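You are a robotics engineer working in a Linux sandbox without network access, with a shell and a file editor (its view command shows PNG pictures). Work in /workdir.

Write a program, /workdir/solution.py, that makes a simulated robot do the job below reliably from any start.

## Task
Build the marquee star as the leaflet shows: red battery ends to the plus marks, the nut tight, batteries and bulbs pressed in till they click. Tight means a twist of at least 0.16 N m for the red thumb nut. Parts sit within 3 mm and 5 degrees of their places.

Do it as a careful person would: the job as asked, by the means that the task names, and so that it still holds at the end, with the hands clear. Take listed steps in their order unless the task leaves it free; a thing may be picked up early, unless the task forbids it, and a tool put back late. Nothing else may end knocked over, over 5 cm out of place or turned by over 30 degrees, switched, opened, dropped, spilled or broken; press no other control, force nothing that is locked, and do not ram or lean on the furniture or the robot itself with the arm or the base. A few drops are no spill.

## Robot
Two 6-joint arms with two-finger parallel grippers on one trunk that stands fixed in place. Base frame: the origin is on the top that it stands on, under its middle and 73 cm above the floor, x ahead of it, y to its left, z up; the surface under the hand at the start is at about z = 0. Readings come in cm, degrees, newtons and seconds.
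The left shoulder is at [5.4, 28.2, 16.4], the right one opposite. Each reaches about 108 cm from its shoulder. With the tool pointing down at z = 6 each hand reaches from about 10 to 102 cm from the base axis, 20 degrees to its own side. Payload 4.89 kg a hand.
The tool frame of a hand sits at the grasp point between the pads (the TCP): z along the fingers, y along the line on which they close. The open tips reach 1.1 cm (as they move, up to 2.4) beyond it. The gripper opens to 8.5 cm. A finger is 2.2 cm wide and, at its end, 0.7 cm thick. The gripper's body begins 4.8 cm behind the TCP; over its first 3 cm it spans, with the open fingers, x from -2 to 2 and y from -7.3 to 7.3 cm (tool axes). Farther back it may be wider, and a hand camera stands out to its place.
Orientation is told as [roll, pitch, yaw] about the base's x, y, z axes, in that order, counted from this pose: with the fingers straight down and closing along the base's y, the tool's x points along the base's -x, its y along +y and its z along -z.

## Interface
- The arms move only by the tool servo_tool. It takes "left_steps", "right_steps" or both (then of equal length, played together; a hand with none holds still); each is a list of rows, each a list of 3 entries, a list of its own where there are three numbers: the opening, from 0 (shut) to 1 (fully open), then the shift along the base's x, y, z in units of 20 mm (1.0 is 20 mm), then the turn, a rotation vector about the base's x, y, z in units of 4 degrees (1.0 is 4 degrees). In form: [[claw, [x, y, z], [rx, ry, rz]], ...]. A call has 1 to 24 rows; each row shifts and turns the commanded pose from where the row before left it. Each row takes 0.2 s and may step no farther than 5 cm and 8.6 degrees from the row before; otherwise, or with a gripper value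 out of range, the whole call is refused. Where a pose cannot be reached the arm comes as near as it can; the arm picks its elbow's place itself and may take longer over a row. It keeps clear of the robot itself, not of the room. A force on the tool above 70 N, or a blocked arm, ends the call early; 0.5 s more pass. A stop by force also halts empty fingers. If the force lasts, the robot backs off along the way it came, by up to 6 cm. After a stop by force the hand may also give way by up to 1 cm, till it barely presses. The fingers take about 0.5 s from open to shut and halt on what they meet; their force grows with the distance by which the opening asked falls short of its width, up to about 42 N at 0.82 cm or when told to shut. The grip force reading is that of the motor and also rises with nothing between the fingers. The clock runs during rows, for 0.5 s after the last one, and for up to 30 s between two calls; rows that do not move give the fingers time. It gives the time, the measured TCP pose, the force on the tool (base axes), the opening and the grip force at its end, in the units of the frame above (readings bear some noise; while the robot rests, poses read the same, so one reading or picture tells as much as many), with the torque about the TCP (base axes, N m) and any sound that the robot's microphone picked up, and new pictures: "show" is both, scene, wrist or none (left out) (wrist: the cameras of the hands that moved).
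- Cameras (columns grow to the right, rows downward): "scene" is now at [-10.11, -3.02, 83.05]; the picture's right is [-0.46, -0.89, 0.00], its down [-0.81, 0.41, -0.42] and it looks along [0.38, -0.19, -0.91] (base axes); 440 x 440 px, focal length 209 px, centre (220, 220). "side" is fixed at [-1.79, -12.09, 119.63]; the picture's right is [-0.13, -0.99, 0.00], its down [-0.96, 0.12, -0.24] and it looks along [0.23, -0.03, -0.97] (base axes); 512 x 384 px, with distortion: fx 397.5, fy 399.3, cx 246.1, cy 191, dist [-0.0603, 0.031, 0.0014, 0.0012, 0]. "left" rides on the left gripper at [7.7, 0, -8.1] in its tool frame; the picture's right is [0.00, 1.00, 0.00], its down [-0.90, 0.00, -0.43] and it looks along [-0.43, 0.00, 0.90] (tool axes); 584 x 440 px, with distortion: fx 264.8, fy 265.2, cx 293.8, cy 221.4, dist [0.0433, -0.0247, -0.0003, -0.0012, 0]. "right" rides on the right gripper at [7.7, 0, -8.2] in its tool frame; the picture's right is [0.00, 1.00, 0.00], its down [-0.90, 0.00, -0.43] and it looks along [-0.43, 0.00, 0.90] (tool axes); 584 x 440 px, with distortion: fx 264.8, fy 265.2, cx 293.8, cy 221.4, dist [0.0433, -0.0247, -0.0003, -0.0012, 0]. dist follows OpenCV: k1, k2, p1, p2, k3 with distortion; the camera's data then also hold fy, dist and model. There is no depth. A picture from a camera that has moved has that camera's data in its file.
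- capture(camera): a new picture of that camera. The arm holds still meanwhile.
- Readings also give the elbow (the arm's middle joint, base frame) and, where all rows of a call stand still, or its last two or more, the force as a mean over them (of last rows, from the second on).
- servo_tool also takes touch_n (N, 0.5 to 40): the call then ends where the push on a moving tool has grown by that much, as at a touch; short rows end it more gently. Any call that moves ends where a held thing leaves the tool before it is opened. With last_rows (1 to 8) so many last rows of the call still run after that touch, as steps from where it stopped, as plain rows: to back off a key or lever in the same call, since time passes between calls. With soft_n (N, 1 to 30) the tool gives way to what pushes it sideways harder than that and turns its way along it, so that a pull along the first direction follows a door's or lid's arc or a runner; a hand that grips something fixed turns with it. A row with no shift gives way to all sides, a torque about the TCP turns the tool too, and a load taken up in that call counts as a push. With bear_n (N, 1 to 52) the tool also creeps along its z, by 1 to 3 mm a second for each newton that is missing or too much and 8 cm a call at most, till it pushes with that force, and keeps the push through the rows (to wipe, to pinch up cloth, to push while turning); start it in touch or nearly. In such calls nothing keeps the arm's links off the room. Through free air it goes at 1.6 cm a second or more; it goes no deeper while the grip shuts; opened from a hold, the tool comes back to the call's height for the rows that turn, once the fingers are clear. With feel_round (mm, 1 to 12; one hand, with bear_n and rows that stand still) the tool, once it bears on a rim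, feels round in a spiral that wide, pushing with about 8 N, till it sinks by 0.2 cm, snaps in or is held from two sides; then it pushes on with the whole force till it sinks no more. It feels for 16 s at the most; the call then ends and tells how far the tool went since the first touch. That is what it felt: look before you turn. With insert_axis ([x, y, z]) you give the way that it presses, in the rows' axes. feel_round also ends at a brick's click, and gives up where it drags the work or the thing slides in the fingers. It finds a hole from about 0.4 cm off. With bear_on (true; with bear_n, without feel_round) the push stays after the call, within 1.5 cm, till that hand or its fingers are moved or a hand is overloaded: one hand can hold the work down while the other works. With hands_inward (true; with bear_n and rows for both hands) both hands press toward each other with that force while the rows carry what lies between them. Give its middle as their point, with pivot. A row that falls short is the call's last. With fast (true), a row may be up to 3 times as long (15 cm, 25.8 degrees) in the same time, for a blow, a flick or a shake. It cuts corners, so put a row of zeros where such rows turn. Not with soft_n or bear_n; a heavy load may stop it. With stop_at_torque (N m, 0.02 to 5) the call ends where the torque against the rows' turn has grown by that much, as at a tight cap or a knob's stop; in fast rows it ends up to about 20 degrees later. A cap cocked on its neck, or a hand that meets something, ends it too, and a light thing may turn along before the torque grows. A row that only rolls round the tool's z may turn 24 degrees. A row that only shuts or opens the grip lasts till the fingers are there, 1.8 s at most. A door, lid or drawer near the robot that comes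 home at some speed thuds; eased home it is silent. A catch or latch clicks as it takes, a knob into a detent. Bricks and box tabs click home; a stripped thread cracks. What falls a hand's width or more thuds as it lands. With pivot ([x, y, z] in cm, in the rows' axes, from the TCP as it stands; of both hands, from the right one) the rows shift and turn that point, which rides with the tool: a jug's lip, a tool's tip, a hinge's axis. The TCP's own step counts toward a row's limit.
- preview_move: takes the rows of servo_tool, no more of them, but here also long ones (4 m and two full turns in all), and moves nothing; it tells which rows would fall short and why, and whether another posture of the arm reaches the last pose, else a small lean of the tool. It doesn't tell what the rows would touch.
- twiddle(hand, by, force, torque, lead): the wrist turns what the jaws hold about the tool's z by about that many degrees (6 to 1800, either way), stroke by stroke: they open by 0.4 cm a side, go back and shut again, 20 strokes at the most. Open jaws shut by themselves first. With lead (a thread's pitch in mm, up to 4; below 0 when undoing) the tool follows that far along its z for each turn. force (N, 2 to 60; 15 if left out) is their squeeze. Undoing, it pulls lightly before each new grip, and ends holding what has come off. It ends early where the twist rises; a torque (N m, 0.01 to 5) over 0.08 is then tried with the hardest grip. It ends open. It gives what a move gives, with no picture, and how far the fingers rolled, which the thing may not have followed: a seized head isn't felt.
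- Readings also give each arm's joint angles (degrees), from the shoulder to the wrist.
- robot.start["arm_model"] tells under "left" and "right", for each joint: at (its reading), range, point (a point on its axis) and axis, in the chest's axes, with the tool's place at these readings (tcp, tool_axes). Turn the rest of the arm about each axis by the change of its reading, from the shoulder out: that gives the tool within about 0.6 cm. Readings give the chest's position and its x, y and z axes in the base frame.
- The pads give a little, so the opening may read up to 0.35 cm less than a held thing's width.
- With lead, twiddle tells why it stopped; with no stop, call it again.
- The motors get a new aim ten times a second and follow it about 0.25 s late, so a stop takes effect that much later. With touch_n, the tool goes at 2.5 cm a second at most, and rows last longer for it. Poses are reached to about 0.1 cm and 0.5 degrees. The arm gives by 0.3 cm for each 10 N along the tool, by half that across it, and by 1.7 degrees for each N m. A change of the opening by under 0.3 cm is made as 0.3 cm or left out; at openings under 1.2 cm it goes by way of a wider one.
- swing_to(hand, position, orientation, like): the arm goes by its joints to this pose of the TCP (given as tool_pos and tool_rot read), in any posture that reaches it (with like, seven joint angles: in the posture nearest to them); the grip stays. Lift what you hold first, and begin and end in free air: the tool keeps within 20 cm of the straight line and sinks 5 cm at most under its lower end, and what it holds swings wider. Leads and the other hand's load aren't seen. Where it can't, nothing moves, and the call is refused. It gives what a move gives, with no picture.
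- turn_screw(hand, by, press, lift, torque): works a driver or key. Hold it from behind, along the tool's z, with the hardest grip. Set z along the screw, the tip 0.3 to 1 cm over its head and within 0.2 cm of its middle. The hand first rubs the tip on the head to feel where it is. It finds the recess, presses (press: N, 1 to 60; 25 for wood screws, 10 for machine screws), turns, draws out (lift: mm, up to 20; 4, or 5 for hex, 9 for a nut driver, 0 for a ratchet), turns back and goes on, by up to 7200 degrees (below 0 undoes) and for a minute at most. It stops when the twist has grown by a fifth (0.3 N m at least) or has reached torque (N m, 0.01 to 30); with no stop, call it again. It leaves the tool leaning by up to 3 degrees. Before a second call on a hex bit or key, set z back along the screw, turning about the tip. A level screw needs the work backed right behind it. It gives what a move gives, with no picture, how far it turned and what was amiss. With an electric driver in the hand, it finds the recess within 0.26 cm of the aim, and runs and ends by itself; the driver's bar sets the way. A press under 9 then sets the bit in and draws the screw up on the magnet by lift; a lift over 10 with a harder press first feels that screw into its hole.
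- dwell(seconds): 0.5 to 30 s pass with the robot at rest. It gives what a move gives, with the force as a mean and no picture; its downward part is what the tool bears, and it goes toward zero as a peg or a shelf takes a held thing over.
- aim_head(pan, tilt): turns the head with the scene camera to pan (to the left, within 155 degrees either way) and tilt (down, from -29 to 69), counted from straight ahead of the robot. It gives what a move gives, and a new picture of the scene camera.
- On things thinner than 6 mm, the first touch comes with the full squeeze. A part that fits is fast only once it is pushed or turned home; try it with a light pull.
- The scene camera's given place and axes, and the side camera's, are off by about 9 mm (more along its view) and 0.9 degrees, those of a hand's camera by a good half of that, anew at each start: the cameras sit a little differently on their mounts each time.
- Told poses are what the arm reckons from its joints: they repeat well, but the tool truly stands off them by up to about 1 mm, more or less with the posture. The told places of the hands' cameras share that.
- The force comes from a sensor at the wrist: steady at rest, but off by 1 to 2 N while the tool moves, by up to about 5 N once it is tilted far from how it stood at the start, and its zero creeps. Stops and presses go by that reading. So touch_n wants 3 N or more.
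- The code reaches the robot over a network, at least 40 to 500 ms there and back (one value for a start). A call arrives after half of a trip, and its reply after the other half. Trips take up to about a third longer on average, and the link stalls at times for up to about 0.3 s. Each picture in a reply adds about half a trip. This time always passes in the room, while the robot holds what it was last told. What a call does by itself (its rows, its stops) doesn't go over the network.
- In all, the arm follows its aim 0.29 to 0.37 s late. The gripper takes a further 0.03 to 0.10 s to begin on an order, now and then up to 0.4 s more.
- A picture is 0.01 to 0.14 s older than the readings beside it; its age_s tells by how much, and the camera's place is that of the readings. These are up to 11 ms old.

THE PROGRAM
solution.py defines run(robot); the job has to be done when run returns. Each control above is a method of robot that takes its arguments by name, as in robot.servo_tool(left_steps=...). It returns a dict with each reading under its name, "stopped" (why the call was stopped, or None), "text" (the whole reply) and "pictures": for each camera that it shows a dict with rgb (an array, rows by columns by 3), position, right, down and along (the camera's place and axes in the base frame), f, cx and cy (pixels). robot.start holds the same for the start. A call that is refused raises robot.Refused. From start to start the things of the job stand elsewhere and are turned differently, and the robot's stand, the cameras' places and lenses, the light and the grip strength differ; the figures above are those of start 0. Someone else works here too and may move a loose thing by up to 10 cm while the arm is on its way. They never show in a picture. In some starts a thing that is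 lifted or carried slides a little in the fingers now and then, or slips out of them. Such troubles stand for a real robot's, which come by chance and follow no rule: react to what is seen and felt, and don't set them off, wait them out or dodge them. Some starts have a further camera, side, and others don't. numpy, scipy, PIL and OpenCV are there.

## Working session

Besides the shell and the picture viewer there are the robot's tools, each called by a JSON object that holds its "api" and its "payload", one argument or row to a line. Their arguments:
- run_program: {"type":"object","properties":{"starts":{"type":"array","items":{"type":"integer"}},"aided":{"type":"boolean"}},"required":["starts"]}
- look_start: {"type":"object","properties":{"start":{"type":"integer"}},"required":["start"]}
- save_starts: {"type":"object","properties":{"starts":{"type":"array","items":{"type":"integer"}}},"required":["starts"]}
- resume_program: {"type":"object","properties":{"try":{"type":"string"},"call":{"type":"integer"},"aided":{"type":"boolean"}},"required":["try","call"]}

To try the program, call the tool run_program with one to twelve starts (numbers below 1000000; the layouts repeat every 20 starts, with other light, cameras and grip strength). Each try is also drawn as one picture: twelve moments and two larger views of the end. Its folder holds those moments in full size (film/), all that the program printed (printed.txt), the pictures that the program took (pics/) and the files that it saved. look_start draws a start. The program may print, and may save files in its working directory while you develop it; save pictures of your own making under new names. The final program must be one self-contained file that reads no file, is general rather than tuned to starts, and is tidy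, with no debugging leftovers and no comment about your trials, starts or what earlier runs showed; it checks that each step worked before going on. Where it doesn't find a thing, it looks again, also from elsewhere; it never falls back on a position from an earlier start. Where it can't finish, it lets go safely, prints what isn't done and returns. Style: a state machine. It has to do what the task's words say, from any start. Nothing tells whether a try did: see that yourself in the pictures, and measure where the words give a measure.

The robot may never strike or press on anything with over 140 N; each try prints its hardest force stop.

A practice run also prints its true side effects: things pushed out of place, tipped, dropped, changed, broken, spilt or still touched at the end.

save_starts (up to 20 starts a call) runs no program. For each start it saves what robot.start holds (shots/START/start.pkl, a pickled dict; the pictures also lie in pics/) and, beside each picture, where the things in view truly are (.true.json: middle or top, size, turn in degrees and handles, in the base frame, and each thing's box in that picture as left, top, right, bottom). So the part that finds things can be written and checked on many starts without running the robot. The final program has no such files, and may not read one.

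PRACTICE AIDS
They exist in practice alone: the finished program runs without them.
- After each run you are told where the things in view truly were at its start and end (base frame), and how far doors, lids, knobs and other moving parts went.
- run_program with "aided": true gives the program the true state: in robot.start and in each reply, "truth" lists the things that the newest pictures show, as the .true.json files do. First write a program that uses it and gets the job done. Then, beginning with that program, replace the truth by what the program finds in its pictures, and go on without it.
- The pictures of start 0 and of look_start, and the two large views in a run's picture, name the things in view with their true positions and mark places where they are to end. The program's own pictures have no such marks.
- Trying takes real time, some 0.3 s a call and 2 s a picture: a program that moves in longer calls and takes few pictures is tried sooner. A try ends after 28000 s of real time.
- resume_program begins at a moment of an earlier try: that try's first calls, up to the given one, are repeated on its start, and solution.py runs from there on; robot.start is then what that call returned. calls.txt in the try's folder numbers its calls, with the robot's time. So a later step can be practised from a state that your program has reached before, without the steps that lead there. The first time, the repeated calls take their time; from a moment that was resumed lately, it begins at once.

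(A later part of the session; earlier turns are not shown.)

{"api": "run_program", "payload": {
  "starts": [205,323,314,301,319,328,326,310,324,317,307,331],
  "aided": false
}}

```text
start 205: the program ran to its end; ended at 1278 s after 555 calls; force stops 0; side effects: none; picture: runs/035_start205/film.png
truly, at the start (base frame, cm): battery keeper middle [25.2, 25.5, 1.9], turned -90.0 degrees; star face middle [29.4, -48.5, 1.8], turned 106.0 degrees; glitter rosette middle [40.3, 11.4, 1.4], turned -177.0 degrees; teal battery middle [18.5, 17.9, 1.3], turned 164.0 degrees; teal battery middle [15.0, 0.2, 0.7], turned 57.0 degrees; red thumb nut middle [28.2, 11.1, 1.6], turned 54.0 degrees; red bulb middle [27.1, 29.9, 1.8], turned 99.0 degrees; red bulb middle [43.4, 35.2, 0.9], turned -174.0 degrees; red bulb middle [36.5, 23.6, 1.8], turned 169.0 degrees; red bulb middle [47.5, 8.5, 1.8], turned 55.0 degrees; red bulb middle [46.6, 28.8, 1.8], turned 135.0 degrees; gold bulb middle [31.0, 33.3, 0.9], turned -82.0 degrees; gold bulb middle [49.8, 31.1, 1.2], turned 125.0 degrees; gold bulb middle [41.8, 27.5, 1.8], turned -84.0 degrees; gold bulb middle [52.7, 16.5, 1.8], turned -98.0 degrees; gold bulb middle [21.6, 10.6, 1.8], turned -119.0 degrees
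truly, at the end (base frame, cm): battery keeper middle [33.3, -11.9, 3.0], turned -90.0 degrees; star face middle [32.3, -12.6, 4.2], turned 126.0 degrees; glitter rosette middle [33.3, -11.8, 5.5], turned 157.0 degrees; teal battery middle [35.4, -11.9, 2.1], turned -91.0 degrees; teal battery middle [31.2, -11.9, 2.1], turned -91.0 degrees; red thumb nut middle [33.3, -11.9, 6.6], turned 7.0 degrees; red bulb middle [38.9, -11.9, 4.0], turned 120.0 degrees; red bulb middle [28.8, -8.6, 4.0], turned 91.0 degrees; red bulb middle [35.1, -6.6, 4.0], turned 74.0 degrees; red bulb middle [28.8, -15.2, 4.0], turned 64.0 degrees; red bulb middle [35.0, -17.2, 4.0], turned 100.0 degrees; gold bulb middle [25.8, -6.3, 4.0], turned 76.0 degrees; gold bulb middle [36.3, -3.0, 4.0], turned -16.0 degrees; gold bulb middle [42.7, -11.9, 4.0], turned 15.0 degrees; gold bulb middle [36.2, -20.8, 4.0], turned 92.0 degrees; gold bulb middle [25.7, -17.4, 4.0], turned 31.0 degrees
The star is built.

start 323: the program ran to its end; ended at 1420 s after 513 calls; force stops 0; side effects: none; picture: runs/035_start323/film.png
truly, at the start (base frame, cm): battery keeper middle [25.2, 5.5, 1.9], turned -90.0 degrees; star face middle [25.3, -63.4, 1.8], turned -112.0 degrees; glitter rosette middle [49.1, -3.5, 1.4], turned 131.0 degrees; teal battery middle [32.8, 17.0, 0.7], turned -159.0 degrees; teal battery middle [26.0, -6.4, 1.6], turned 76.0 degrees; red thumb nut middle [52.6, 5.9, 1.6], turned 165.0 degrees; red bulb middle [15.7, -10.9, 0.9], turned -135.0 degrees; red bulb middle [27.5, 0.6, 1.8], turned 128.0 degrees; red bulb middle [18.8, -1.5, 1.5], turned 153.0 degrees; red bulb middle [35.7, 12.2, 0.9], turned 57.0 degrees; red bulb middle [49.1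, 15.8, 0.9], turned -84.0 degrees; gold bulb middle [25.7, 14.1, 0.9], turned 60.0 degrees; gold bulb middle [35.0, -9.4, 1.8], turned 149.0 degrees; gold bulb middle [48.7, -15.7, 1.8], turned -81.0 degrees; gold bulb middle [42.8, -13.1, 1.8], turned 105.0 degrees; gold bulb middle [43.6, 10.7, 1.3], turned 43.0 degrees
truly, at the end (base frame, cm): battery keeper middle [33.2, -31.9, 3.0], turned -92.0 degrees; star face middle [34.5, -31.9, 4.2], turned -92.0 degrees; glitter rosette middle [33.3, -31.9, 5.5], turned 98.0 degrees; teal battery middle [35.4, -32.0, 2.1], turned -92.0 degrees; teal battery middle [31.2, -31.9, 2.1], turned -93.0 degrees; red thumb nut middle [33.3, -32.0, 6.6], turned 101.0 degrees; red bulb middle [28.6, -35.1, 4.0], turned -150.0 degrees; red bulb middle [35.1, -26.7, 4.0], turned 72.0 degrees; red bulb middle [34.8, -37.3, 4.0], turned 75.0 degrees; red bulb middle [38.9, -32.1, 4.0], turned 165.0 degrees; red bulb middle [28.8, -28.5, 4.0], turned 60.0 degrees; gold bulb middle [35.9, -41.0, 4.0], turned 89.0 degrees; gold bulb middle [42.7, -32.2, 4.0], turned 75.0 degrees; gold bulb middle [25.8, -26.2, 4.0], turned 136.0 degrees; gold bulb middle [25.5, -37.3, 4.0], turned 135.0 degrees; gold bulb middle [36.4, -23.1, 4.0], turned 104.0 degrees
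The star is built.

start 314: the program ran to its end; ended at 1202 s after 498 calls; force stops 0; side effects: none; picture: runs/035_start314/film.png
truly, at the start (base frame, cm): battery keeper middle [25.2, 15.5, 1.9], turned -90.0 degrees; star face middle [28.8, -56.8, 1.8], turned -18.0 degrees; glitter rosette middle [44.7, -4.1, 1.4], turned -83.0 degrees; teal battery middle [23.7, -0.1, 1.6], turned -88.0 degrees; teal battery middle [42.6, 2.8, 1.6], turned 18.0 degrees; red thumb nut middle [41.7, 12.7, 1.6], turned 169.0 degrees; red bulb middle [18.6, 9.4, 0.9], turned -165.0 degrees; red bulb middle [27.8, 1.4, 1.8], turned 51.0 degrees; red bulb middle [29.7, 10.4, 1.8], turned 107.0 degrees; red bulb middle [22.5, 26.9, 0.9], turned 154.0 degrees; red bulb middle [52.5, 13.2, 1.8], turned 95.0 degrees; gold bulb middle [31.9, 22.1, 0.9], turned 173.0 degrees; gold bulb middle [38.0, -1.1, 1.8], turned 100.0 degrees; gold bulb middle [40.9, 24.3, 0.9], turned -81.0 degrees; gold bulb middle [26.8, 6.9, 1.8], turned 90.0 degrees; gold bulb middle [18.0, 23.9, 0.9], turned 154.0 degrees
truly, at the end (base frame, cm): battery keeper middle [33.3, -21.9, 3.0], turned -90.0 degrees; star face middle [33.7, -20.7, 4.2], turned -18.0 degrees; glitter rosette middle [33.3, -21.8, 5.5], turned -102.0 degrees; teal battery middle [31.2, -21.9, 2.1], turned -90.0 degrees; teal battery middle [35.4, -21.9, 2.1], turned -91.0 degrees; red thumb nut middle [33.3, -21.9, 6.6], turned 101.0 degrees; red bulb middle [35.1, -16.6, 4.0], turned 46.0 degrees; red bulb middle [28.7, -25.1, 4.0], turned 56.0 degrees; red bulb middle [38.9, -21.9, 4.0], turned 149.0 degrees; red bulb middle [28.8, -18.6, 4.0], turned 89.0 degrees; red bulb middle [35.0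, -27.2, 4.0], turned 68.0 degrees; gold bulb middle [36.1, -30.9, 4.0], turned 75.0 degrees; gold bulb middle [42.7, -22.0, 4.0], turned -7.0 degrees; gold bulb middle [25.7, -16.3, 4.0], turned 77.0 degrees; gold bulb middle [36.3, -13.0, 4.0], turned 75.0 degrees; gold bulb middle [25.6, -27.4, 4.0], turned 75.0 degrees
The star is built.

start 301: the program ran to its end; ended at 1294 s after 550 calls; force stops 0; side effects: none; picture: runs/035_start301/film.png
truly, at the start (base frame, cm): battery keeper middle [25.2, 15.5, 1.9], turned -90.0 degrees; star face middle [30.8, -59.7, 1.8], turned -117.0 degrees; glitter rosette middle [44.3, -3.0, 1.4], turned 54.0 degrees; teal battery middle [22.1, 28.9, 0.7], turned -139.0 degrees; teal battery middle [48.5, 28.6, 0.7], turned -9.0 degrees; red thumb nut middle [53.4, 13.9, 1.6], turned -112.0 degrees; red bulb middle [17.0, 7.2, 0.9], turned -158.0 degrees; red bulb middle [31.5, 28.2, 0.9], turned 155.0 degrees; red bulb middle [50.9, 2.9, 1.8], turned 138.0 degrees; red bulb middle [49.4, 17.6, 1.8], turned 55.0 degrees; red bulb middle [19.2, -2.7, 1.6], turned -150.0 degrees; gold bulb middle [29.6, -2.6, 1.8], turned 157.0 degrees; gold bulb middle [39.9, 23.0, 0.9], turned 118.0 degrees; gold bulb middle [31.7, 22.7, 0.9], turned 103.0 degrees; gold bulb middle [24.9, 2.9, 1.8], turned 75.0 degrees; gold bulb middle [23.4, 20.4, 1.6], turned 69.0 degrees
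truly, at the end (base frame, cm): battery keeper middle [33.2, -22.0, 3.0], turned -87.0 degrees; star face middle [34.4, -21.9, 4.2], turned -88.0 degrees; glitter rosette middle [33.2, -21.9, 5.5], turned 35.0 degrees; teal battery middle [31.1, -22.0, 2.1], turned -89.0 degrees; teal battery middle [35.3, -21.9, 2.1], turned -89.0 degrees; red thumb nut middle [33.2, -22.0, 6.6], turned -165.0 degrees; red bulb middle [28.8, -25.4, 4.0], turned -146.0 degrees; red bulb middle [28.6, -18.8, 4.0], turned 92.0 degrees; red bulb middle [34.8, -16.6, 4.0], turned 76.0 degrees; red bulb middle [35.1, -27.2, 4.0], turned 108.0 degrees; red bulb middle [38.8, -21.8, 4.0], turned 18.0 degrees; gold bulb middle [42.6, -21.7, 4.0], turned 31.0 degrees; gold bulb middle [36.4, -30.8, 4.0], turned 108.0 degrees; gold bulb middle [25.4, -16.7, 4.0], turned 77.0 degrees; gold bulb middle [25.8, -27.7, 4.0], turned 4.0 degrees; gold bulb middle [35.8, -12.9, 4.0], turned 104.0 degrees
first battery: the fingers did not close on the battery as expected
The star is built.

start 319: the program ran to its end; ended at 1455 s after 530 calls; force stops 0; side effects: none; picture: runs/035_start319/film.png
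truly, at the start (base frame, cm): battery keeper middle [25.2, 5.5, 1.9], turned -90.0 degrees; star face middle [24.0, -63.7, 1.8], turned 103.0 degrees; glitter rosette middle [45.9, 15.4, 0.5], turned -76.0 degrees; teal battery middle [27.2, -11.5, 1.6], turned 134.0 degrees; teal battery middle [46.5, -14.8, 1.6], turned -149.0 degrees; red thumb nut middle [42.2, 0.0, 1.6], turned -112.0 degrees; red bulb middle [37.8, 14.0, 0.9], turned 24.0 degrees; red bulb middle [42.5, 9.3, 1.8], turned 61.0 degrees; red bulb middle [52.9, -7.2, 1.8], turned 99.0 degrees; red bulb middle [23.2, -4.3, 1.8], turned 167.0 degrees; red bulb middle [52.0, 5.2, 1.8], turned 90.0 degrees; gold bulb middle [50.9, -3.2, 1.8], turned 154.0 degrees; gold bulb middle [38.8, -16.7, 1.8], turned -102.0 degrees; gold bulb middle [36.5, -6.3, 1.8], turned -176.0 degrees; gold bulb middle [25.7, 10.7, 1.3], turned 129.0 degrees; gold bulb middle [28.8, 17.0, 0.9], turned 103.0 degrees
truly, at the end (base frame, cm): battery keeper middle [33.2, -32.2, 3.0], turned -90.0 degrees; star face middle [32.2, -32.9, 4.2], turned 125.0 degrees; glitter rosette middle [33.3, -32.2, 5.5], turned -125.0 degrees; teal battery middle [35.3, -32.2, 2.1], turned -89.0 degrees; teal battery middle [31.1, -32.1, 2.1], turned -91.0 degrees; red thumb nut middle [33.2, -32.1, 6.6], turned -159.0 degrees; red bulb middle [28.7, -28.8, 4.0], turned 73.0 degrees; red bulb middle [34.9, -37.5, 4.0], turned 106.0 degrees; red bulb middle [38.8, -32.2, 4.0], turned 87.0 degrees; red bulb middle [35.0, -26.8, 4.0], turned 75.0 degrees; red bulb middle [28.7, -35.4, 4.0], turned 59.0 degrees; gold bulb middle [25.6, -37.6, 4.0], turned 45.0 degrees; gold bulb middle [25.7, -26.6, 4.0], turned 132.0 degrees; gold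 bulb middle [42.6, -32.2, 4.0], turned 96.0 degrees; gold bulb middle [36.2, -23.2, 4.0], turned 74.0 degrees; gold bulb middle [36.1, -41.1, 4.0], turned 109.0 degrees
The star is built.

start 328: the program ran to its end; ended at 1417 s after 620 calls; force stops 1, the hardest at 70 N; side effects: none; picture: runs/035_start328/film.png
truly, at the start (base frame, cm): battery keeper middle [20.2, 5.5, 1.9], turned -90.0 degrees; star face middle [24.9, -64.4, 1.8], turned 95.0 degrees; glitter rosette middle [45.9, 8.2, 1.4], turned 87.0 degrees; teal battery middle [28.4, 3.2, 1.6], turned 154.0 degrees; teal battery middle [14.9, 2.9, 1.6], turned -92.0 degrees; red thumb nut middle [38.2, 1.5, 1.6], turned 20.0 degrees; red bulb middle [37.6, -7.0, 1.8], turned 37.0 degrees; red bulb middle [22.5, 14.2, 0.9], turned 85.0 degrees; red bulb middle [47.5, -6.8, 1.8], turned 63.0 degrees; red bulb middle [14.1, -1.4, 1.3], turned 120.0 degrees; red bulb middle [41.2, -10.1, 1.8], turned -62.0 degrees; gold bulb middle [36.7, 10.8, 1.3], turned 136.0 degrees; gold bulb middle [44.4, -2.7, 1.8], turned 26.0 degrees; gold bulb middle [44.1, 2.8, 1.8], turned -28.0 degrees; gold bulb middle [29.7, 13.9, 0.9], turned 58.0 degrees; gold bulb middle [13.1, -15.3, 0.9], turned -159.0 degrees
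truly, at the end (base frame, cm): battery keeper middle [28.2, -32.1, 3.0], turned -90.0 degrees; star face middle [27.2, -32.8, 4.2], turned 127.0 degrees; glitter rosette middle [28.2, -32.1, 5.5], turned 87.0 degrees; teal battery middle [30.3, -32.1, 2.1], turned -90.0 degrees; teal battery middle [26.1, -32.2, 2.1], turned -89.0 degrees; red thumb nut middle [28.2, -32.1, 6.6], turned -28.0 degrees; red bulb middle [23.7, -35.5, 4.0], turned 56.0 degrees; red bulb middle [30.0, -37.4, 4.0], turned 90.0 degrees; red bulb middle [33.8, -32.1, 4.0], turned 74.0 degrees; red bulb middle [29.9, -26.8, 4.0], turned 105.0 degrees; red bulb middle [23.6, -28.9, 4.0], turned 89.0 degrees; gold bulb middle [31.0, -23.2, 4.0], turned 30.0 degrees; gold bulb middle [37.6, -32.0, 4.0], turned 44.0 degrees; gold bulb middle [20.7, -37.7, 4.0], turned 73.0 degrees; gold bulb middle [31.2, -41.0, 4.0], turned 104.0 degrees; gold bulb middle [20.5, -26.7, 4.0], turned 89.0 degrees
The star is built.

start 326: the program ran to its end; ended at 1213 s after 506 calls; force stops 0; side effects: none; picture: runs/035_start326/film.png
truly, at the start (base frame, cm): battery keeper middle [25.2, 5.5, 1.9], turned -90.0 degrees; star face middle [24.4, -61.5, 1.8], turned -7.0 degrees; glitter rosette middle [45.4, 19.6, 0.5], turned -154.0 degrees; teal battery middle [29.1, 19.2, 0.7], turned -179.0 degrees; teal battery middle [36.2, -0.6, 1.6], turned 12.0 degrees; red thumb nut middle [41.4, 7.9, 1.6], turned 89.0 degrees; red bulb middle [36.6, 3.9, 1.8], turned 51.0 degrees; red bulb middle [23.7, -15.0, 1.8], turned 151.0 degrees; red bulb middle [45.0, -0.5, 1.8], turned -13.0 degrees; red bulb middle [20.4, 10.9, 1.5], turned 58.0 degrees; red bulb middle [53.2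, -4.5, 1.8], turned -163.0 degrees; gold bulb middle [43.8, -11.5, 1.8], turned -61.0 degrees; gold bulb middle [33.8, -5.8, 1.8], turned 88.0 degrees; gold bulb middle [46.2, 13.8, 0.9], turned 88.0 degrees; gold bulb middle [49.5, -7.4, 1.8], turned 19.0 degrees; gold bulb middle [23.2, 10.7, 1.3], turned 162.0 degrees
truly, at the end (base frame, cm): battery keeper middle [33.3, -31.9, 3.0], turned -90.0 degrees; star face middle [33.7, -30.7, 4.2], turned -19.0 degrees; glitter rosette middle [33.3, -31.9, 5.5], turned 156.0 degrees; teal battery middle [35.4, -32.0, 2.1], turned -90.0 degrees; teal battery middle [31.2, -31.9, 2.1], turned -91.0 degrees; red thumb nut middle [33.3, -31.9, 6.6], turned 19.0 degrees; red bulb middle [38.9, -32.0, 4.0], turned 90.0 degrees; red bulb middle [28.7, -35.1, 4.0], turned 60.0 degrees; red bulb middle [28.8, -28.6, 4.0], turned 88.0 degrees; red bulb middle [35.1, -26.6, 4.0], turned 75.0 degrees; red bulb middle [34.9, -37.3, 4.0], turned 73.0 degrees; gold bulb middle [25.6, -37.3, 4.0], turned 76.0 degrees; gold bulb middle [42.7, -32.1, 4.0], turned -15.0 degrees; gold bulb middle [36.0, -40.9, 4.0], turned 106.0 degrees; gold bulb middle [25.8, -26.3, 4.0], turned 75.0 degrees; gold bulb middle [36.4, -23.0, 4.0], turned 16.0 degrees
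The star is built.

start 310: the program ran to its end; ended at 1266 s after 515 calls; force stops 0; side effects: none; picture: runs/035_start310/film.png
truly, at the start (base frame, cm): battery keeper middle [25.2, 15.5, 1.9], turned -90.0 degrees; star face middle [25.2, -56.9, 1.8], turned -176.0 degrees; glitter rosette middle [36.4, 24.9, 0.5], turned -112.0 degrees; teal battery middle [21.7, -5.0, 1.6], turned 6.0 degrees; teal battery middle [29.0, -5.7, 1.6], turned 154.0 degrees; red thumb nut middle [30.0, 22.4, 0.7], turned -160.0 degrees; red bulb middle [36.0, 15.1, 1.8], turned -150.0 degrees; red bulb middle [44.5, 23.0, 0.9], turned 68.0 degrees; red bulb middle [54.0, 7.0, 1.8], turned 81.0 degrees; red bulb middle [24.5, 26.0, 0.9], turned 77.0 degrees; red bulb middle [37.3, 4.3, 1.8], turned 162.0 degrees; gold bulb middle [28.1, 7.9, 1.8], turned 152.0 degrees; gold bulb middle [46.1, -3.4, 1.8], turned 16.0 degrees; gold bulb middle [38.2, 8.6, 1.8], turned -103.0 degrees; gold bulb middle [32.5, 13.6, 1.8], turned -37.0 degrees; gold bulb middle [52.6, 13.5, 1.8], turned -58.0 degrees
truly, at the end (base frame, cm): battery keeper middle [33.2, -22.0, 3.0], turned -91.0 degrees; star face middle [33.6, -23.2, 4.2], turned -163.0 degrees; glitter rosette middle [33.3, -22.0, 5.5], turned -174.0 degrees; teal battery middle [35.4, -22.0, 2.1], turned -90.0 degrees; teal battery middle [31.2, -21.9, 2.1], turned -91.0 degrees; red thumb nut middle [33.3, -22.0, 6.6], turned 165.0 degrees; red bulb middle [35.1, -16.7, 4.0], turned 102.0 degrees; red bulb middle [28.7, -25.2, 4.0], turned 29.0 degrees; red bulb middle [38.9, -22.1, 4.0], turned 59.0 degrees; red bulb middle [34.9, -27.4, 4.0], turned 87.0 degrees; red bulb middle [28.8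, -18.6, 4.0], turned 34.0 degrees; gold bulb middle [25.8, -16.3, 4.0], turned 104.0 degrees; gold bulb middle [25.5, -27.3, 4.0], turned 60.0 degrees; gold bulb middle [42.7, -22.2, 4.0], turned 89.0 degrees; gold bulb middle [36.4, -13.1, 4.0], turned 73.0 degrees; gold bulb middle [36.0, -31.0, 4.0], turned 139.0 degrees
The star is built.

start 324: the program ran to its end; ended at 1326 s after 497 calls; force stops 0; side effects: none; picture: runs/035_start324/film.png
truly, at the start (base frame, cm): battery keeper middle [25.2, 15.5, 1.9], turned -90.0 degrees; star face middle [29.3, -59.9, 1.8], turned 129.0 degrees; glitter rosette middle [50.5, 16.6, 1.4], turned -178.0 degrees; teal battery middle [35.6, 26.4, 0.7], turned 12.0 degrees; teal battery middle [12.9, -2.8, 0.7], turned -59.0 degrees; red thumb nut middle [38.5, 21.2, 0.7], turned -24.0 degrees; red bulb middle [47.8, 8.4, 1.8], turned -110.0 degrees; red bulb middle [52.1, 2.2, 1.8], turned -93.0 degrees; red bulb middle [49.2, -2.1, 1.8], turned -130.0 degrees; red bulb middle [18.8, -8.3, 0.9], turned -131.0 degrees; red bulb middle [28.9, 7.3, 1.8], turned -170.0 degrees; gold bulb middle [44.6, 2.3, 1.8], turned -23.0 degrees; gold bulb middle [52.1, 23.8, 0.9], turned 70.0 degrees; gold bulb middle [23.8, 23.6, 0.9], turned 62.0 degrees; gold bulb middle [52.6, 8.9, 1.8], turned -28.0 degrees; gold bulb middle [43.1, 23.3, 0.9], turned -146.0 degrees
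truly, at the end (base frame, cm): battery keeper middle [33.2, -22.0, 3.0], turned -90.0 degrees; star face middle [32.1, -22.7, 4.2], turned 127.0 degrees; glitter rosette middle [33.2, -22.0, 5.5], turned 134.0 degrees; teal battery middle [35.2, -22.0, 2.1], turned -90.0 degrees; teal battery middle [31.0, -22.0, 2.1], turned -91.0 degrees; red thumb nut middle [33.1, -22.0, 6.6], turned -67.0 degrees; red bulb middle [28.5, -18.8, 4.0], turned 62.0 degrees; red bulb middle [34.9, -27.3, 4.0], turned 74.0 degrees; red bulb middle [28.6, -25.4, 4.0], turned 34.0 degrees; red bulb middle [38.7, -22.0, 4.0], turned 64.0 degrees; red bulb middle [34.8, -16.7, 4.0], turned 76.0 degrees; gold bulb middle [25.6, -27.6, 4.0], turned 75.0 degrees; gold bulb middle [25.4, -16.6, 4.0], turned 106.0 degrees; gold bulb middle [42.5, -21.9, 4.0], turned 77.0 degrees; gold bulb middle [36.1, -30.9, 4.0], turned 93.0 degrees; gold bulb middle [35.9, -13.0, 4.0], turned 74.0 degrees
The star is built.

start 317: the program ran to its end; ended at 53 s after 25 calls; force stops 0; side effects: none; picture: runs/035_start317/film.png
truly, at the start (base frame, cm): battery keeper middle [25.2, 15.5, 1.9], turned -90.0 degrees; star face middle [34.1, -59.8, 1.8], turned -60.0 degrees; glitter rosette middle [47.6, 3.0, 1.4], turned -140.0 degrees; teal battery middle [25.6, 9.7, 1.6], turned -9.0 degrees; teal battery middle [22.2, 19.8, 1.6], turned 0.0 degrees; red thumb nut middle [48.0, 28.8, 0.7], turned 132.0 degrees; red bulb middle [44.7, -3.8, 1.8], turned 91.0 degrees; red bulb middle [28.8, 21.7, 0.9], turned 49.0 degrees; red bulb middle [15.5, -1.5, 0.9], turned -111.0 degrees; red bulb middle [51.2, 15.1, 1.8], turned 44.0 degrees; red bulb middle [18.4, 6.7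, 0.9], turned 169.0 degrees; gold bulb middle [45.2, 9.8, 1.8], turned 18.0 degrees; gold bulb middle [37.4, 25.6, 0.9], turned 62.0 degrees; gold bulb middle [43.5, 26.2, 0.9], turned 72.0 degrees; gold bulb middle [31.9, 4.5, 1.8], turned 157.0 degrees; gold bulb middle [26.5, 26.3, 0.9], turned 141.0 degrees
truly, at the end (base frame, cm): battery keeper middle [25.2, 15.5, 1.9], turned -90.0 degrees; star face middle [34.1, -59.8, 1.8], turned -60.0 degrees; glitter rosette middle [47.6, 3.0, 1.4], turned -140.0 degrees; teal battery middle [25.6, 9.7, 1.6], turned -9.0 degrees; teal battery middle [22.2, 19.8, 1.6], turned 0.0 degrees; red thumb nut middle [48.0, 28.8, 0.7], turned 132.0 degrees; red bulb middle [44.7, -3.8, 1.8], turned 91.0 degrees; red bulb middle [28.8, 21.7, 0.9], turned 49.0 degrees; red bulb middle [15.5, -1.5, 0.9], turned -111.0 degrees; red bulb middle [51.2, 15.1, 1.8], turned 44.0 degrees; red bulb middle [18.4, 6.7, 0.9], turned 169.0 degrees; gold bulb middle [45.2, 9.8, 1.8], turned 18.0 degrees; gold bulb middle [37.4, 25.6, 0.9], turned 62.0 degrees; gold bulb middle [43.5, 26.2, 0.9], turned 72.0 degrees; gold bulb middle [31.9, 4.5, 1.8], turned 157.0 degrees; gold bulb middle [26.5, 26.3, 0.9], turned 141.0 degrees
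start: the left arm did not finish its move: out of reach
start: the viewpoint is out of reach
start: the viewpoint is out of reach
start: the viewpoint is out of reach
start: the viewpoint is out of reach
start: the viewpoint is out of reach
start: the viewpoint is out of reach
start: the viewpoint is out of reach
start: the viewpoint is out of reach
Not done: first battery, second battery, keeper, star face, rosette, thumb nut, red bulb 1, red bulb 2, red bulb 3, red bulb 4, red bulb 5, gold bulb 1, gold bulb 2, gold bulb 3, gold bulb 4, gold bulb 5

start 307: the program ran to its end; ended at 1303 s after 541 calls; force stops 0; side effects: none; picture: runs/035_start307/film.png
truly, at the start (base frame, cm): battery keeper middle [25.2, 15.5, 1.9], turned -90.0 degrees; star face middle [27.7, -59.2, 1.8], turned 169.0 degrees; glitter rosette middle [45.9, 28.6, 0.5], turned -157.0 degrees; teal battery middle [17.3, -2.4, 0.7], turned -40.0 degrees; teal battery middle [38.6, 22.3, 1.1], turned 101.0 degrees; red thumb nut middle [31.5, 3.3, 1.6], turned -47.0 degrees; red bulb middle [17.9, 10.8, 0.9], turned -177.0 degrees; red bulb middle [49.3, 12.6, 1.8], turned 46.0 degrees; red bulb middle [43.3, -3.6, 1.8], turned 177.0 degrees; red bulb middle [23.9, 25.7, 0.9], turned 139.0 degrees; red bulb middle [26.3, 4.9, 1.8], turned 128.0 degrees; gold bulb middle [50.0, 1.9, 1.8], turned 151.0 degrees; gold bulb middle [30.7, 24.3, 0.9], turned 146.0 degrees; gold bulb middle [30.7, 9.1, 1.8], turned -22.0 degrees; gold bulb middle [34.6, -4.5, 1.8], turned 150.0 degrees; gold bulb middle [19.0, 6.2, 1.3], turned 130.0 degrees
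truly, at the end (base frame, cm): battery keeper middle [33.3, -21.9, 3.0], turned -90.0 degrees; star face middle [33.7, -23.1, 4.2], turned -162.0 degrees; glitter rosette middle [33.3, -21.9, 5.5], turned 144.0 degrees; teal battery middle [31.2, -21.9, 2.1], turned -90.0 degrees; teal battery middle [35.4, -21.9, 2.1], turned -90.0 degrees; red thumb nut middle [33.3, -21.9, 6.6], turned -35.0 degrees; red bulb middle [35.1, -16.6, 4.0], turned -166.0 degrees; red bulb middle [35.0, -27.2, 4.0], turned 103.0 degrees; red bulb middle [28.8, -25.2, 4.0], turned 26.0 degrees; red bulb middle [28.8, -18.6, 4.0], turned 88.0 degrees; red bulb middle [38.9, -21.9, 4.0], turned 87.0 degrees; gold bulb middle [36.2, -30.8, 4.0], turned 74.0 degrees; gold bulb middle [36.2, -13.0, 4.0], turned -166.0 degrees; gold bulb middle [42.7, -21.9, 4.0], turned 72.0 degrees; gold bulb middle [25.7, -27.4, 4.0], turned 97.0 degrees; gold bulb middle [25.7, -16.3, 4.0], turned 104.0 degrees
The star is built.

start 331: the program ran to its end; ended at 1290 s after 536 calls; force stops 0; side effects: none; picture: runs/035_start331/film.png
truly, at the start (base frame, cm): battery keeper middle [25.2, 15.5, 1.9], turned -90.0 degrees; star face middle [29.1, -56.3, 1.8], turned 114.0 degrees; glitter rosette middle [41.5, 28.5, 0.5], turned 168.0 degrees; teal battery middle [19.9, 2.7, 1.6], turned 64.0 degrees; teal battery middle [27.0, 0.1, 1.6], turned 72.0 degrees; red thumb nut middle [30.6, 20.9, 0.9], turned 102.0 degrees; red bulb middle [37.6, 22.1, 0.9], turned 47.0 degrees; red bulb middle [47.7, 16.5, 1.8], turned -154.0 degrees; red bulb middle [42.8, 13.4, 1.8], turned -47.0 degrees; red bulb middle [48.7, -0.2, 1.8], turned -112.0 degrees; red bulb middle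 [33.1, 10.1, 1.8], turned 3.0 degrees; gold bulb middle [29.0, 26.4, 0.9], turned 84.0 degrees; gold bulb middle [22.4, 20.7, 1.3], turned 127.0 degrees; gold bulb middle [44.1, 7.1, 1.8], turned -79.0 degrees; gold bulb middle [43.9, 1.7, 1.8], turned -122.0 degrees; gold bulb middle [32.6, 15.7, 1.8], turned 152.0 degrees
truly, at the end (base frame, cm): battery keeper middle [33.2, -22.0, 3.0], turned -92.0 degrees; star face middle [32.2, -22.8, 4.2], turned 124.0 degrees; glitter rosette middle [33.3, -22.1, 5.5], turned 106.0 degrees; teal battery middle [35.4, -22.1, 2.1], turned -92.0 degrees; teal battery middle [31.2, -22.0, 2.1], turned -92.0 degrees; red thumb nut middle [33.3, -22.0, 6.6], turned 78.0 degrees; red bulb middle [35.1, -16.8, 4.0], turned 104.0 degrees; red bulb middle [28.8, -18.6, 4.0], turned 60.0 degrees; red bulb middle [34.9, -27.4, 4.0], turned 105.0 degrees; red bulb middle [28.7, -25.2, 4.0], turned 30.0 degrees; red bulb middle [38.9, -22.2, 4.0], turned 31.0 degrees; gold bulb middle [25.8, -16.3, 4.0], turned 75.0 degrees; gold bulb middle [36.4, -13.2, 4.0], turned 76.0 degrees; gold bulb middle [36.0, -31.1, 4.0], turned 45.0 degrees; gold bulb middle [25.5, -27.4, 4.0], turned 45.0 degrees; gold bulb middle [42.7, -22.3, 4.0], turned 16.0 degrees
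The star is built.
```

```bash
cd /workdir; md5sum solution.py final_v3.py; ls; ls runs/035_start317; cat runs/035_start317/calls.txt; cat runs/035_start317/printed.txt; wc -l src/*
```

```text
f9e87c9e8356b5409883b41bb787fadc  solution.py
f9e87c9e8356b5409883b41bb787fadc  final_v3.py
__pycache__
build.sh
dev
final_v1.py
final_v2.py
final_v3.py
pics
resume.sh
runs
shots
solution.py
src
src_bak21
src_bak23
start0
view
calls.txt
film
film.png
pics
printed.txt
solution.py
1 4.9 s servo_tool
2 7.6 s servo_tool
3 8.1 s preview_move
4 11.7 s servo_tool
5 12.5 s preview_move
6 17.2 s servo_tool
7 18.3 s preview_move
8 22.2 s servo_tool
9 23.4 s preview_move
10 27.9 s servo_tool
11 29.3 s preview_move
12 33.6 s servo_tool
13 35.2 s preview_move
14 35.7 s preview_move
15 41.5 s servo_tool
16 41.9 s preview_move
17 42.3 s preview_move
18 42.8 s preview_move
19 43.3 s preview_move
20 43.7 s preview_move
21 44.1 s preview_move
22 44.5 s preview_move
23 45.0 s preview_move
24 51.0 s servo_tool
25 53.1 s servo_tool
start: the left arm did not finish its move: out of reach
start: the viewpoint is out of reach
start: the viewpoint is out of reach
start: the viewpoint is out of reach
start: the viewpoint is out of reach
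start: the viewpoint is out of reach
start: the viewpoint is out of reach
start: the viewpoint is out of reach
start: the viewpoint is out of reach
Not done: first battery, second battery, keeper, star face, rosette, thumb nut, red bulb 1, red bulb 2, red bulb 3, red bulb 4, red bulb 5, gold bulb 1, gold bulb 2, gold bulb 3, gold bulb 4, gold bulb 5
  125 src/a_base.py
  168 src/b_arm.py
  218 src/c_view.py
  210 src/d_parts.py
  195 src/e_bench.py
   75 src/f_grasp.py
  197 src/g_worker.py
  486 src/h_steps.py
  219 src/i_job.py
 1893 total
```

```bash
cd /workdir; cat src/b_arm.py; cat src/i_job.py
```

```text
# ---------------------------------------------------------------- the arms

FULL_OPENING = 8.53
CAMERA_AT = vec(7.7, 0.0, -8.1)
WRIST_LENGTH, WRIST_OFFSET, TWIST_LIMIT = 24.2, 13.4, 168.0


def tip_reach(width):
    """How far the fingertips stand beyond the TCP at this opening."""
    return float(np.interp(width, [0, 1.3, 2.5, 4.3, 6.5, 8.53], [2.41, 2.43, 2.41, 2.2, 1.8, 1.12]))


class Arm:
    """One arm with its gripper and hand camera. It keeps track of the pose last commanded."""

    def __init__(self, robot, side):
        self.robot, self.side = robot, side
        self.inward = 1.0 if side == "right" else -1.0
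        self.foot = vec(*robot.start["arm_model"][side]["point"][0])
        self.reply = robot.start
        self.aim = self.pose
        self.aim_weight = 1
        self.opening = FULL_OPENING
        self.mount = np.zeros(6)
        self.gains = np.ones(3)
        self.clicks = 0

    def send(self, control, **arguments):
        try:
            self.reply = getattr(self.robot, control)(**arguments)
        except self.robot.Refused as refusal:
            raise Trouble(f"the {self.side} arm refused a move: {refusal}") from refusal
        self.clicks += any(sound in self.reply["text"].partition("heard:")[2] for sound in ("snap", "click"))

    def reading(self, name):
        return np.array(self.reply[f"{self.side}_{name}"], float)

    @property
    def pose(self):
        turn = Rotation.from_euler("xyz", self.reading("tool_rot"), degrees=True).as_matrix()
        return Pose(self.reading("tool_pos"), turn @ FINGERS_DOWN)

    @property
    def width(self):
        return float(self.reading("grip_width"))

    @property
    def stopped(self):
        return self.reply["stopped"] is not None

    @property
    def stop_reason(self):
        return (self.reply["stopped"] or "out of reach").partition(";")[0].rpartition(": ")[2]

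    def wrist(self, pose):
        """The wrist's centre, the arm plane's normal and the axis of the last joint but one."""
        centre = pose.p - WRIST_LENGTH * pose.R[:, 2]
        out = (centre - self.foot)[:2]
        aside = np.degrees(np.arcsin(min(1.0, WRIST_OFFSET / norm(out))))
        across = direction(bearing(out) - self.inward * aside + 90)
        return centre, across, unit(np.cross(pose.R[:, 2], across))

    def twist(self, pose):
        """The angle of the last joint."""
        axis = self.wrist(pose)[2]
        return np.degrees(np.arctan2(-axis @ pose.R[:, 1], -axis @ pose.R[:, 0]))

    def path(self, stops, step=4.0, start=None):
        """Poses a row apart through the stops, turning the way that the last joint allows."""
        poses, here = [], start or self.aim
        for there in stops:
            (lean0, yaw0), (lean1, yaw1) = lean_and_yaw(here.R), lean_and_yaw(there.R)
            expected = self.twist(there) - self.twist(here) + bearing(
                (self.wrist(there)[1] @ rotation(bearing(self.wrist(here)[1]) * UP)))
            spin = expected + wrap(yaw1 - yaw0 - expected)
            turning = np.hypot(spin, norm(lean1 - lean0)) + 0.25 * min(abs(spin), norm(lean1 - lean0))
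            count = int(max(norm(there.p - here.p) / step, turning / 8.0)) + 1
            for t in np.arange(1, count + 1) / count:
                R = rotation(lean0 + t * (lean1 - lean0)) @ attitude(yaw0 + t * spin)
                poses.append(Pose(here.p + t * (there.p - here.p), R))
            here = there
        return poses

    def rows(self, poses):
        claw = float(np.clip(self.opening / FULL_OPENING, 0, 1))
        return [[claw, ((b.p - a.p) / 2).tolist(), (rotation_vector(b.R @ a.R.T) / 4).tolist()]
                for a, b in zip([self.aim] + poses, poses)]

    def can_follow(self, poses):
        """Whether the arm reaches all these poses in turn without meeting the robot."""
        if max(abs(self.twist(pose)) for pose in poses) > max(TWIST_LIMIT, abs(self.twist(self.aim)) + 1):
            return False
        chosen = np.unique(np.linspace(0, len(poses) - 1, 24).round().astype(int))
        try:
            reply = self.robot.preview_move(**{self.side + "_steps": self.rows([poses[i] for i in chosen])})
        except self.robot.Refused:
            return False
        return "every row is in reach" in reply["text"]

    def follow(self, poses, picture=False, **options):
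        """Runs along the poses; returns whether the last one was reached without a stop."""
        for first in range(0, len(poses), 24):
            part, before = poses[first:first + 24], self.aim
            show = "wrist" if picture and first + 24 >= len(poses) else "none"
            self.send("servo_tool", **{self.side + "_steps": self.rows(part)}, show=show, **options)
            self.aim = part[-1]
            if "bear_n" in options or "soft_n" in options or "out of reach" in self.reply["text"]:
                self.lose_aim()
                return False
            if self.stopped:
                if "on the row's line" in self.reply["stopped"]:
                    way = unit(self.aim.p - before.p)
                    self.aim = Pose(before.p + way * ((self.pose.p - before.p) @ way), self.aim.R)
                    self.aim_weight = min(self.aim_weight, 2)
                else:
                    self.lose_aim()
                return False
        return True

    def lose_aim(self):
        self.aim, self.aim_weight = self.pose, 0

    def settle_aim(self):
        """In free air the measured pose tells where the commanded one lies."""
        share = 1.0 / (self.aim_weight + 1)
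        self.aim_weight = min(self.aim_weight + 1, 9)
        turn = rotation(share * rotation_vector(self.pose.R @ self.aim.R.T))
        self.aim = Pose(self.aim.p + share * (self.pose.p - self.aim.p), turn @ self.aim.R)

    def glide(self, poses, picture=False):
        """A move through free air that ends at rest."""
        if not self.follow(poses + poses[-1:], picture):
            raise Trouble(f"the {self.side} arm did not finish its move: {self.stop_reason}")
        self.settle_aim()

    def move(self, *stops, step=4.0, picture=False):
        self.glide(self.path(stops, step), picture)

    def rise(self, height):
        """Goes straight up by this much, or as far as the arm reaches."""
        poses = self.path([shifted(self.aim, height * UP)], 1.0)
        if not self.follow(poses + poses[-1:]) and self.stopped:
            raise Trouble(f"the {self.side} arm was stopped as it rose: {self.stop_reason}")
        self.settle_aim()

    def feel(self, pose, force=4.0, step=0.25):
        """Goes straight toward the pose till it touches; returns whether it touched."""
        return not self.follow(self.path([pose], step), touch_n=force)

    def grip(self, opening):
        self.opening = opening
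        self.follow([self.aim])

    def view(self):
        """The hand camera's picture from where the arm now rests."""
        pictures = self.reply.get("pictures", {})
        if self.side not in pictures or self.reply is self.robot.start:
            pictures = self.robot.capture(camera=self.side)["pictures"]
        return View(pictures[self.side], self.mount, self.gains, self.pose, self.width)


def looking_at(target, distance, yaw, pitch):
    """The tool pose whose camera sees the target from this distance, clear of the fingers."""
    R = attitude(yaw, pitch)
    sight = R @ vec(-np.sin(np.radians(12)), 0, np.cos(np.radians(12)))
    return Pose(target - distance * sight - R @ CAMERA_AT, R)


# ---------------------------------------------------------------- the state machine

# Places for the hand from which to look for the tray.
VIEWPOINTS = [(42, -20, 33), (40, -32, 33), (40, -6, 33), (32, -20, 36)]
# Yaw, pitch, distance and sideways offset of the looks at the tray.
CALIBRATION_LOOKS = {
    "left": [(-90, 25, 24, 0), (-150, 5, 21, 0), (-60, -10, 24, 7), (10, 20, 24, 0), (-30, 12, 33, -12)],
    "right": [(0, 25, 24, 0), (-70, 5, 21, 0), (40, -5, 24, 7), (100, 20, 24, 0), (0, 12, 33, -12)]}
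# Places to look at for loose parts, in the tray's frame.
USUAL_PLACES = [(-12, 24), (1, 26), (14, 30), (24, 36), (14, 48), (1, 47), (-12, 45)]
STAR_PLACES = [(-12, 4), (-4, -8), (6, -6), (4, 8)]
OUTER_PLACES = [(-24, 26), (-24, 6), (-16, -16), (8, -20), (30, 18), (34, 40), (26, 58), (12, 64), (-2, 62)]
RIGHT_PLACES = [(-14, -16), (0, -14), (10, -18), (22, -30), (10, -40), (-4, -38), (-14, -34)]
MOST_TROUBLES, MOST_SHIFTS = 8, 6
OTHER = {"left": "right", "right": "left"}


class State(Enum):
    (START, NEXT_STEP, LOCATE, SEARCH, TAKE, PULL_OFF, LIFT, LAY_ASIDE, FIT, SECURE, CHECK, RECOVER, FINISH,
     END) = range(14)


class Job:
    """Each state is the method of the same name and returns the next state."""

    def __init__(self, robot):
        self.arms = {side: Arm(robot, side) for side in ("left", "right")}
        self.workers, self.active, self.bench = {}, None, None
        self.steps, self.step = leaflet(), None
        self.trouble, self.last_seen = None, None
        self.searches = self.shifts = self.troubles = 0

    def run(self):
        state = State.START
        while state is not State.END:
            try:
                state = getattr(self, state.name.lower())()
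            except Trouble as trouble:
                print(f"{self.step.name if self.step else 'start'}: {trouble}")
                self.trouble, self.troubles = trouble, self.troubles + 1
                state = State.FINISH if self.troubles > MOST_TROUBLES else State.RECOVER if self.step else State.START

    def park(self, side):
        arm = self.arms[side]
        if self.bench:
            Worker(arm, self.bench).go_to_first([([Pose(vec(38, -22 * arm.inward, 34), attitude(0))], True)])
        arm.opening = FULL_OPENING
        arm.move(at_height(arm.aim, 22), Pose(vec(38, -27 * arm.inward, 55), attitude(0)),
                 Pose(vec(38, -24 * arm.inward, 85), attitude(0, -70)))

    def unpark(self, side):
        arm = self.arms[side]
        arm.move(Pose(vec(38, -27 * arm.inward, min(arm.aim.p[2], 55)), attitude(0)),
                 Pose(vec(38, -20 * arm.inward, 32), attitude(0)))

    def use(self, side):
        """Gives the room over the bench to one arm."""
        if self.active != side:
            self.park(OTHER[side])
            self.unpark(side)
            self.active = side
            if side in self.workers:
                self.bench.track(self.workers[side].look(self.bench.star.to_base(SOCKET_TOP * UP), 24, 0))
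        if self.bench and side not in self.workers:
            self.calibrate(side, self.bench.star)

    def calibrate(self, side, tray, views=()):
        """Learns how the hand's camera sits, how it tints, and where the tray stands for this arm."""
        arm, views = self.arms[side], list(views)
        worker = Worker(arm, Bench(tray))
        for yaw, pitch, distance, offset in CALIBRATION_LOOKS[side]:
            views += worker.look(tray.to_base(2 * UP), distance, yaw, (offset,), pitch)
            arm.mount, tray, error = fit_camera(views, tray, arm.mount)
        if len(views) < 3 or error > 0.5:
            raise Trouble("the camera could not be calibrated on the tray")
        arm.gains = white_balance(views, tray)
        if side == "left":
            self.bench = Bench(face_plus_marks(views, tray))
        self.bench.star = self.bench.tray if side == "left" else tray
        self.workers[side] = Worker(arm, self.bench)

    def survey(self, places, yaw, stray=None):
        worker = self.workers[self.active]
        worker.arm.opening = min(worker.arm.opening, 4.0)
        views = [view for x, y in places for view in worker.look(self.bench.tray.to_base(vec(x, y, 1)), 31, yaw)]
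        self.bench.update(views, lambda place: True, stray)

    def assign(self, side):
        self.use(side)
        self.step.begin(self.workers[side])

    @property
    def missing(self):
        """Whether fewer parts of this step's kind are known than the steps to come need."""
        kind = self.step.kind
        return kind != "face" and (sum(part.kind == kind for part in self.bench.loose)
                                   < sum(step.kind == kind for step in self.steps))

    def start(self):
        """Looks for the tray from the next viewpoint, calibrates on it and surveys the loose parts."""
        self.use("left")
        arm, viewpoint = self.arms["left"], vec(*VIEWPOINTS[self.troubles % len(VIEWPOINTS)])
        path = arm.path([at_height(arm.aim, 30), Pose(viewpoint, attitude(0, 12))])
        if not arm.can_follow(path):
            raise Trouble("the viewpoint is out of reach")
        arm.glide(path, picture=True)
        view = arm.view()
        tray = find_tray(view)
        if tray is None:
            raise Trouble("the tray was not seen")
        self.calibrate("left", tray, [view])
        self.survey(USUAL_PLACES, -20)
        return State.NEXT_STEP

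    def next_step(self):
        if not self.steps:
            return State.FINISH
        self.step, self.last_seen = self.steps[0], None
        self.searches = self.shifts = self.troubles = 0
        self.assign(self.step.side)
        return State.LOCATE

    def locate(self):
        if self.missing and self.searches < 2:
            return State.SEARCH
        found = self.step.locate()
        if self.step.part:
            self.last_seen = self.step.part.centre
        return State.TAKE if found else State.SEARCH

    def search(self):
        """Looks for a missing part: first where it was last, then ever farther afield and from other sides."""
        self.searches += 1
        stage, kind = self.searches, self.step.kind
        if stage > 7:
            print(f"{self.step.name}: no {kind} was found")
            return State.FINISH
        self.assign("right" if stage == 5 or kind == "face" else "left")
        if kind == "face":
            return State.LOCATE
        if stage == 1 and self.last_seen is not None:
            x, y, _ = self.bench.tray.from_base(self.last_seen)
            self.survey([(x - 6, y + 5), (x, y - 5), (x + 6, y + 5)], -20, kind)
        else:
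            places = {3: OUTER_PLACES, 5: RIGHT_PLACES, 6: OUTER_PLACES}.get(stage, USUAL_PLACES + STAR_PLACES)
            self.survey(places, (-20, -20, -20, -80, 20, -80, 40)[stage - 1], kind)
        return State.LOCATE

    def take(self):
        self.searches = min(self.searches, 2 * self.missing)
        self.step.take()
        return State.PULL_OFF if self.step.on_peg else State.LIFT

    def pull_off(self):
        """The keeper sits tight on its peg, so the other hand holds the light board down meanwhile."""
        side, arm = OTHER[self.active], self.arms[self.active]
        try:
            self.unpark(side)
            Worker(self.arms[side], self.bench).hold_board()
            arm.follow(arm.path([shifted(arm.aim, 1.6 * UP)], 0.2))
        finally:
            self.arms[side].rise(5.0)
            self.park(side)
        return State.LIFT

    def lift(self):
        self.step.lift()
        return State.FIT if self.step.direct else State.LAY_ASIDE

    def lay_aside(self):
        self.step.lay_aside()
        self.shifts += 1
        if self.shifts > MOST_SHIFTS:
            return State.FINISH
        return State.RECOVER if isinstance(self.trouble, OutOfReach) else State.LOCATE

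    def fit(self):
        self.step.fit()
        return State.SECURE

    def secure(self):
        self.step.secure()
        return State.CHECK

    def check(self):
        self.step.check()
        self.steps.pop(0)
        return State.NEXT_STEP

    def recover(self):
        """Frees the hand and finds out how far the step has come."""
        step, worker = self.step, self.workers[self.active]
        if worker.holding:
            worker.arm.rise(max(11.5 - worker.arm.aim.p[2], 0.5))
            return State.LAY_ASIDE
        if worker.held_width:
            self.last_seen, self.searches = worker.arm.pose.p, 0
        worker.let_go(0.8, max(11.5 - worker.arm.aim.p[2], 0.5))
        self.assign(OTHER[self.active] if isinstance(self.trouble, OutOfReach) else self.active)
        self.trouble = None
        return State.SECURE if step.near_goal() else State.LOCATE

    def finish(self):
        """Lays down what is held, takes the hand away and tells what is not done."""
        worker = self.workers.get(self.active)
        try:
            if worker and worker.holding:
                self.step.lay_aside()
            elif worker and worker.arm.aim.p[2] < 11:
                worker.let_go(0.8, 11.5 - worker.arm.aim.p[2])
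            self.park(self.active or "left")
        except Trouble as trouble:
            print(f"while clearing the hand: {trouble}")
        print("Not done: " + ", ".join(step.name for step in self.steps) if self.steps else "The star is built.")
        return State.END


def run(robot):
    Job(robot).run()
```

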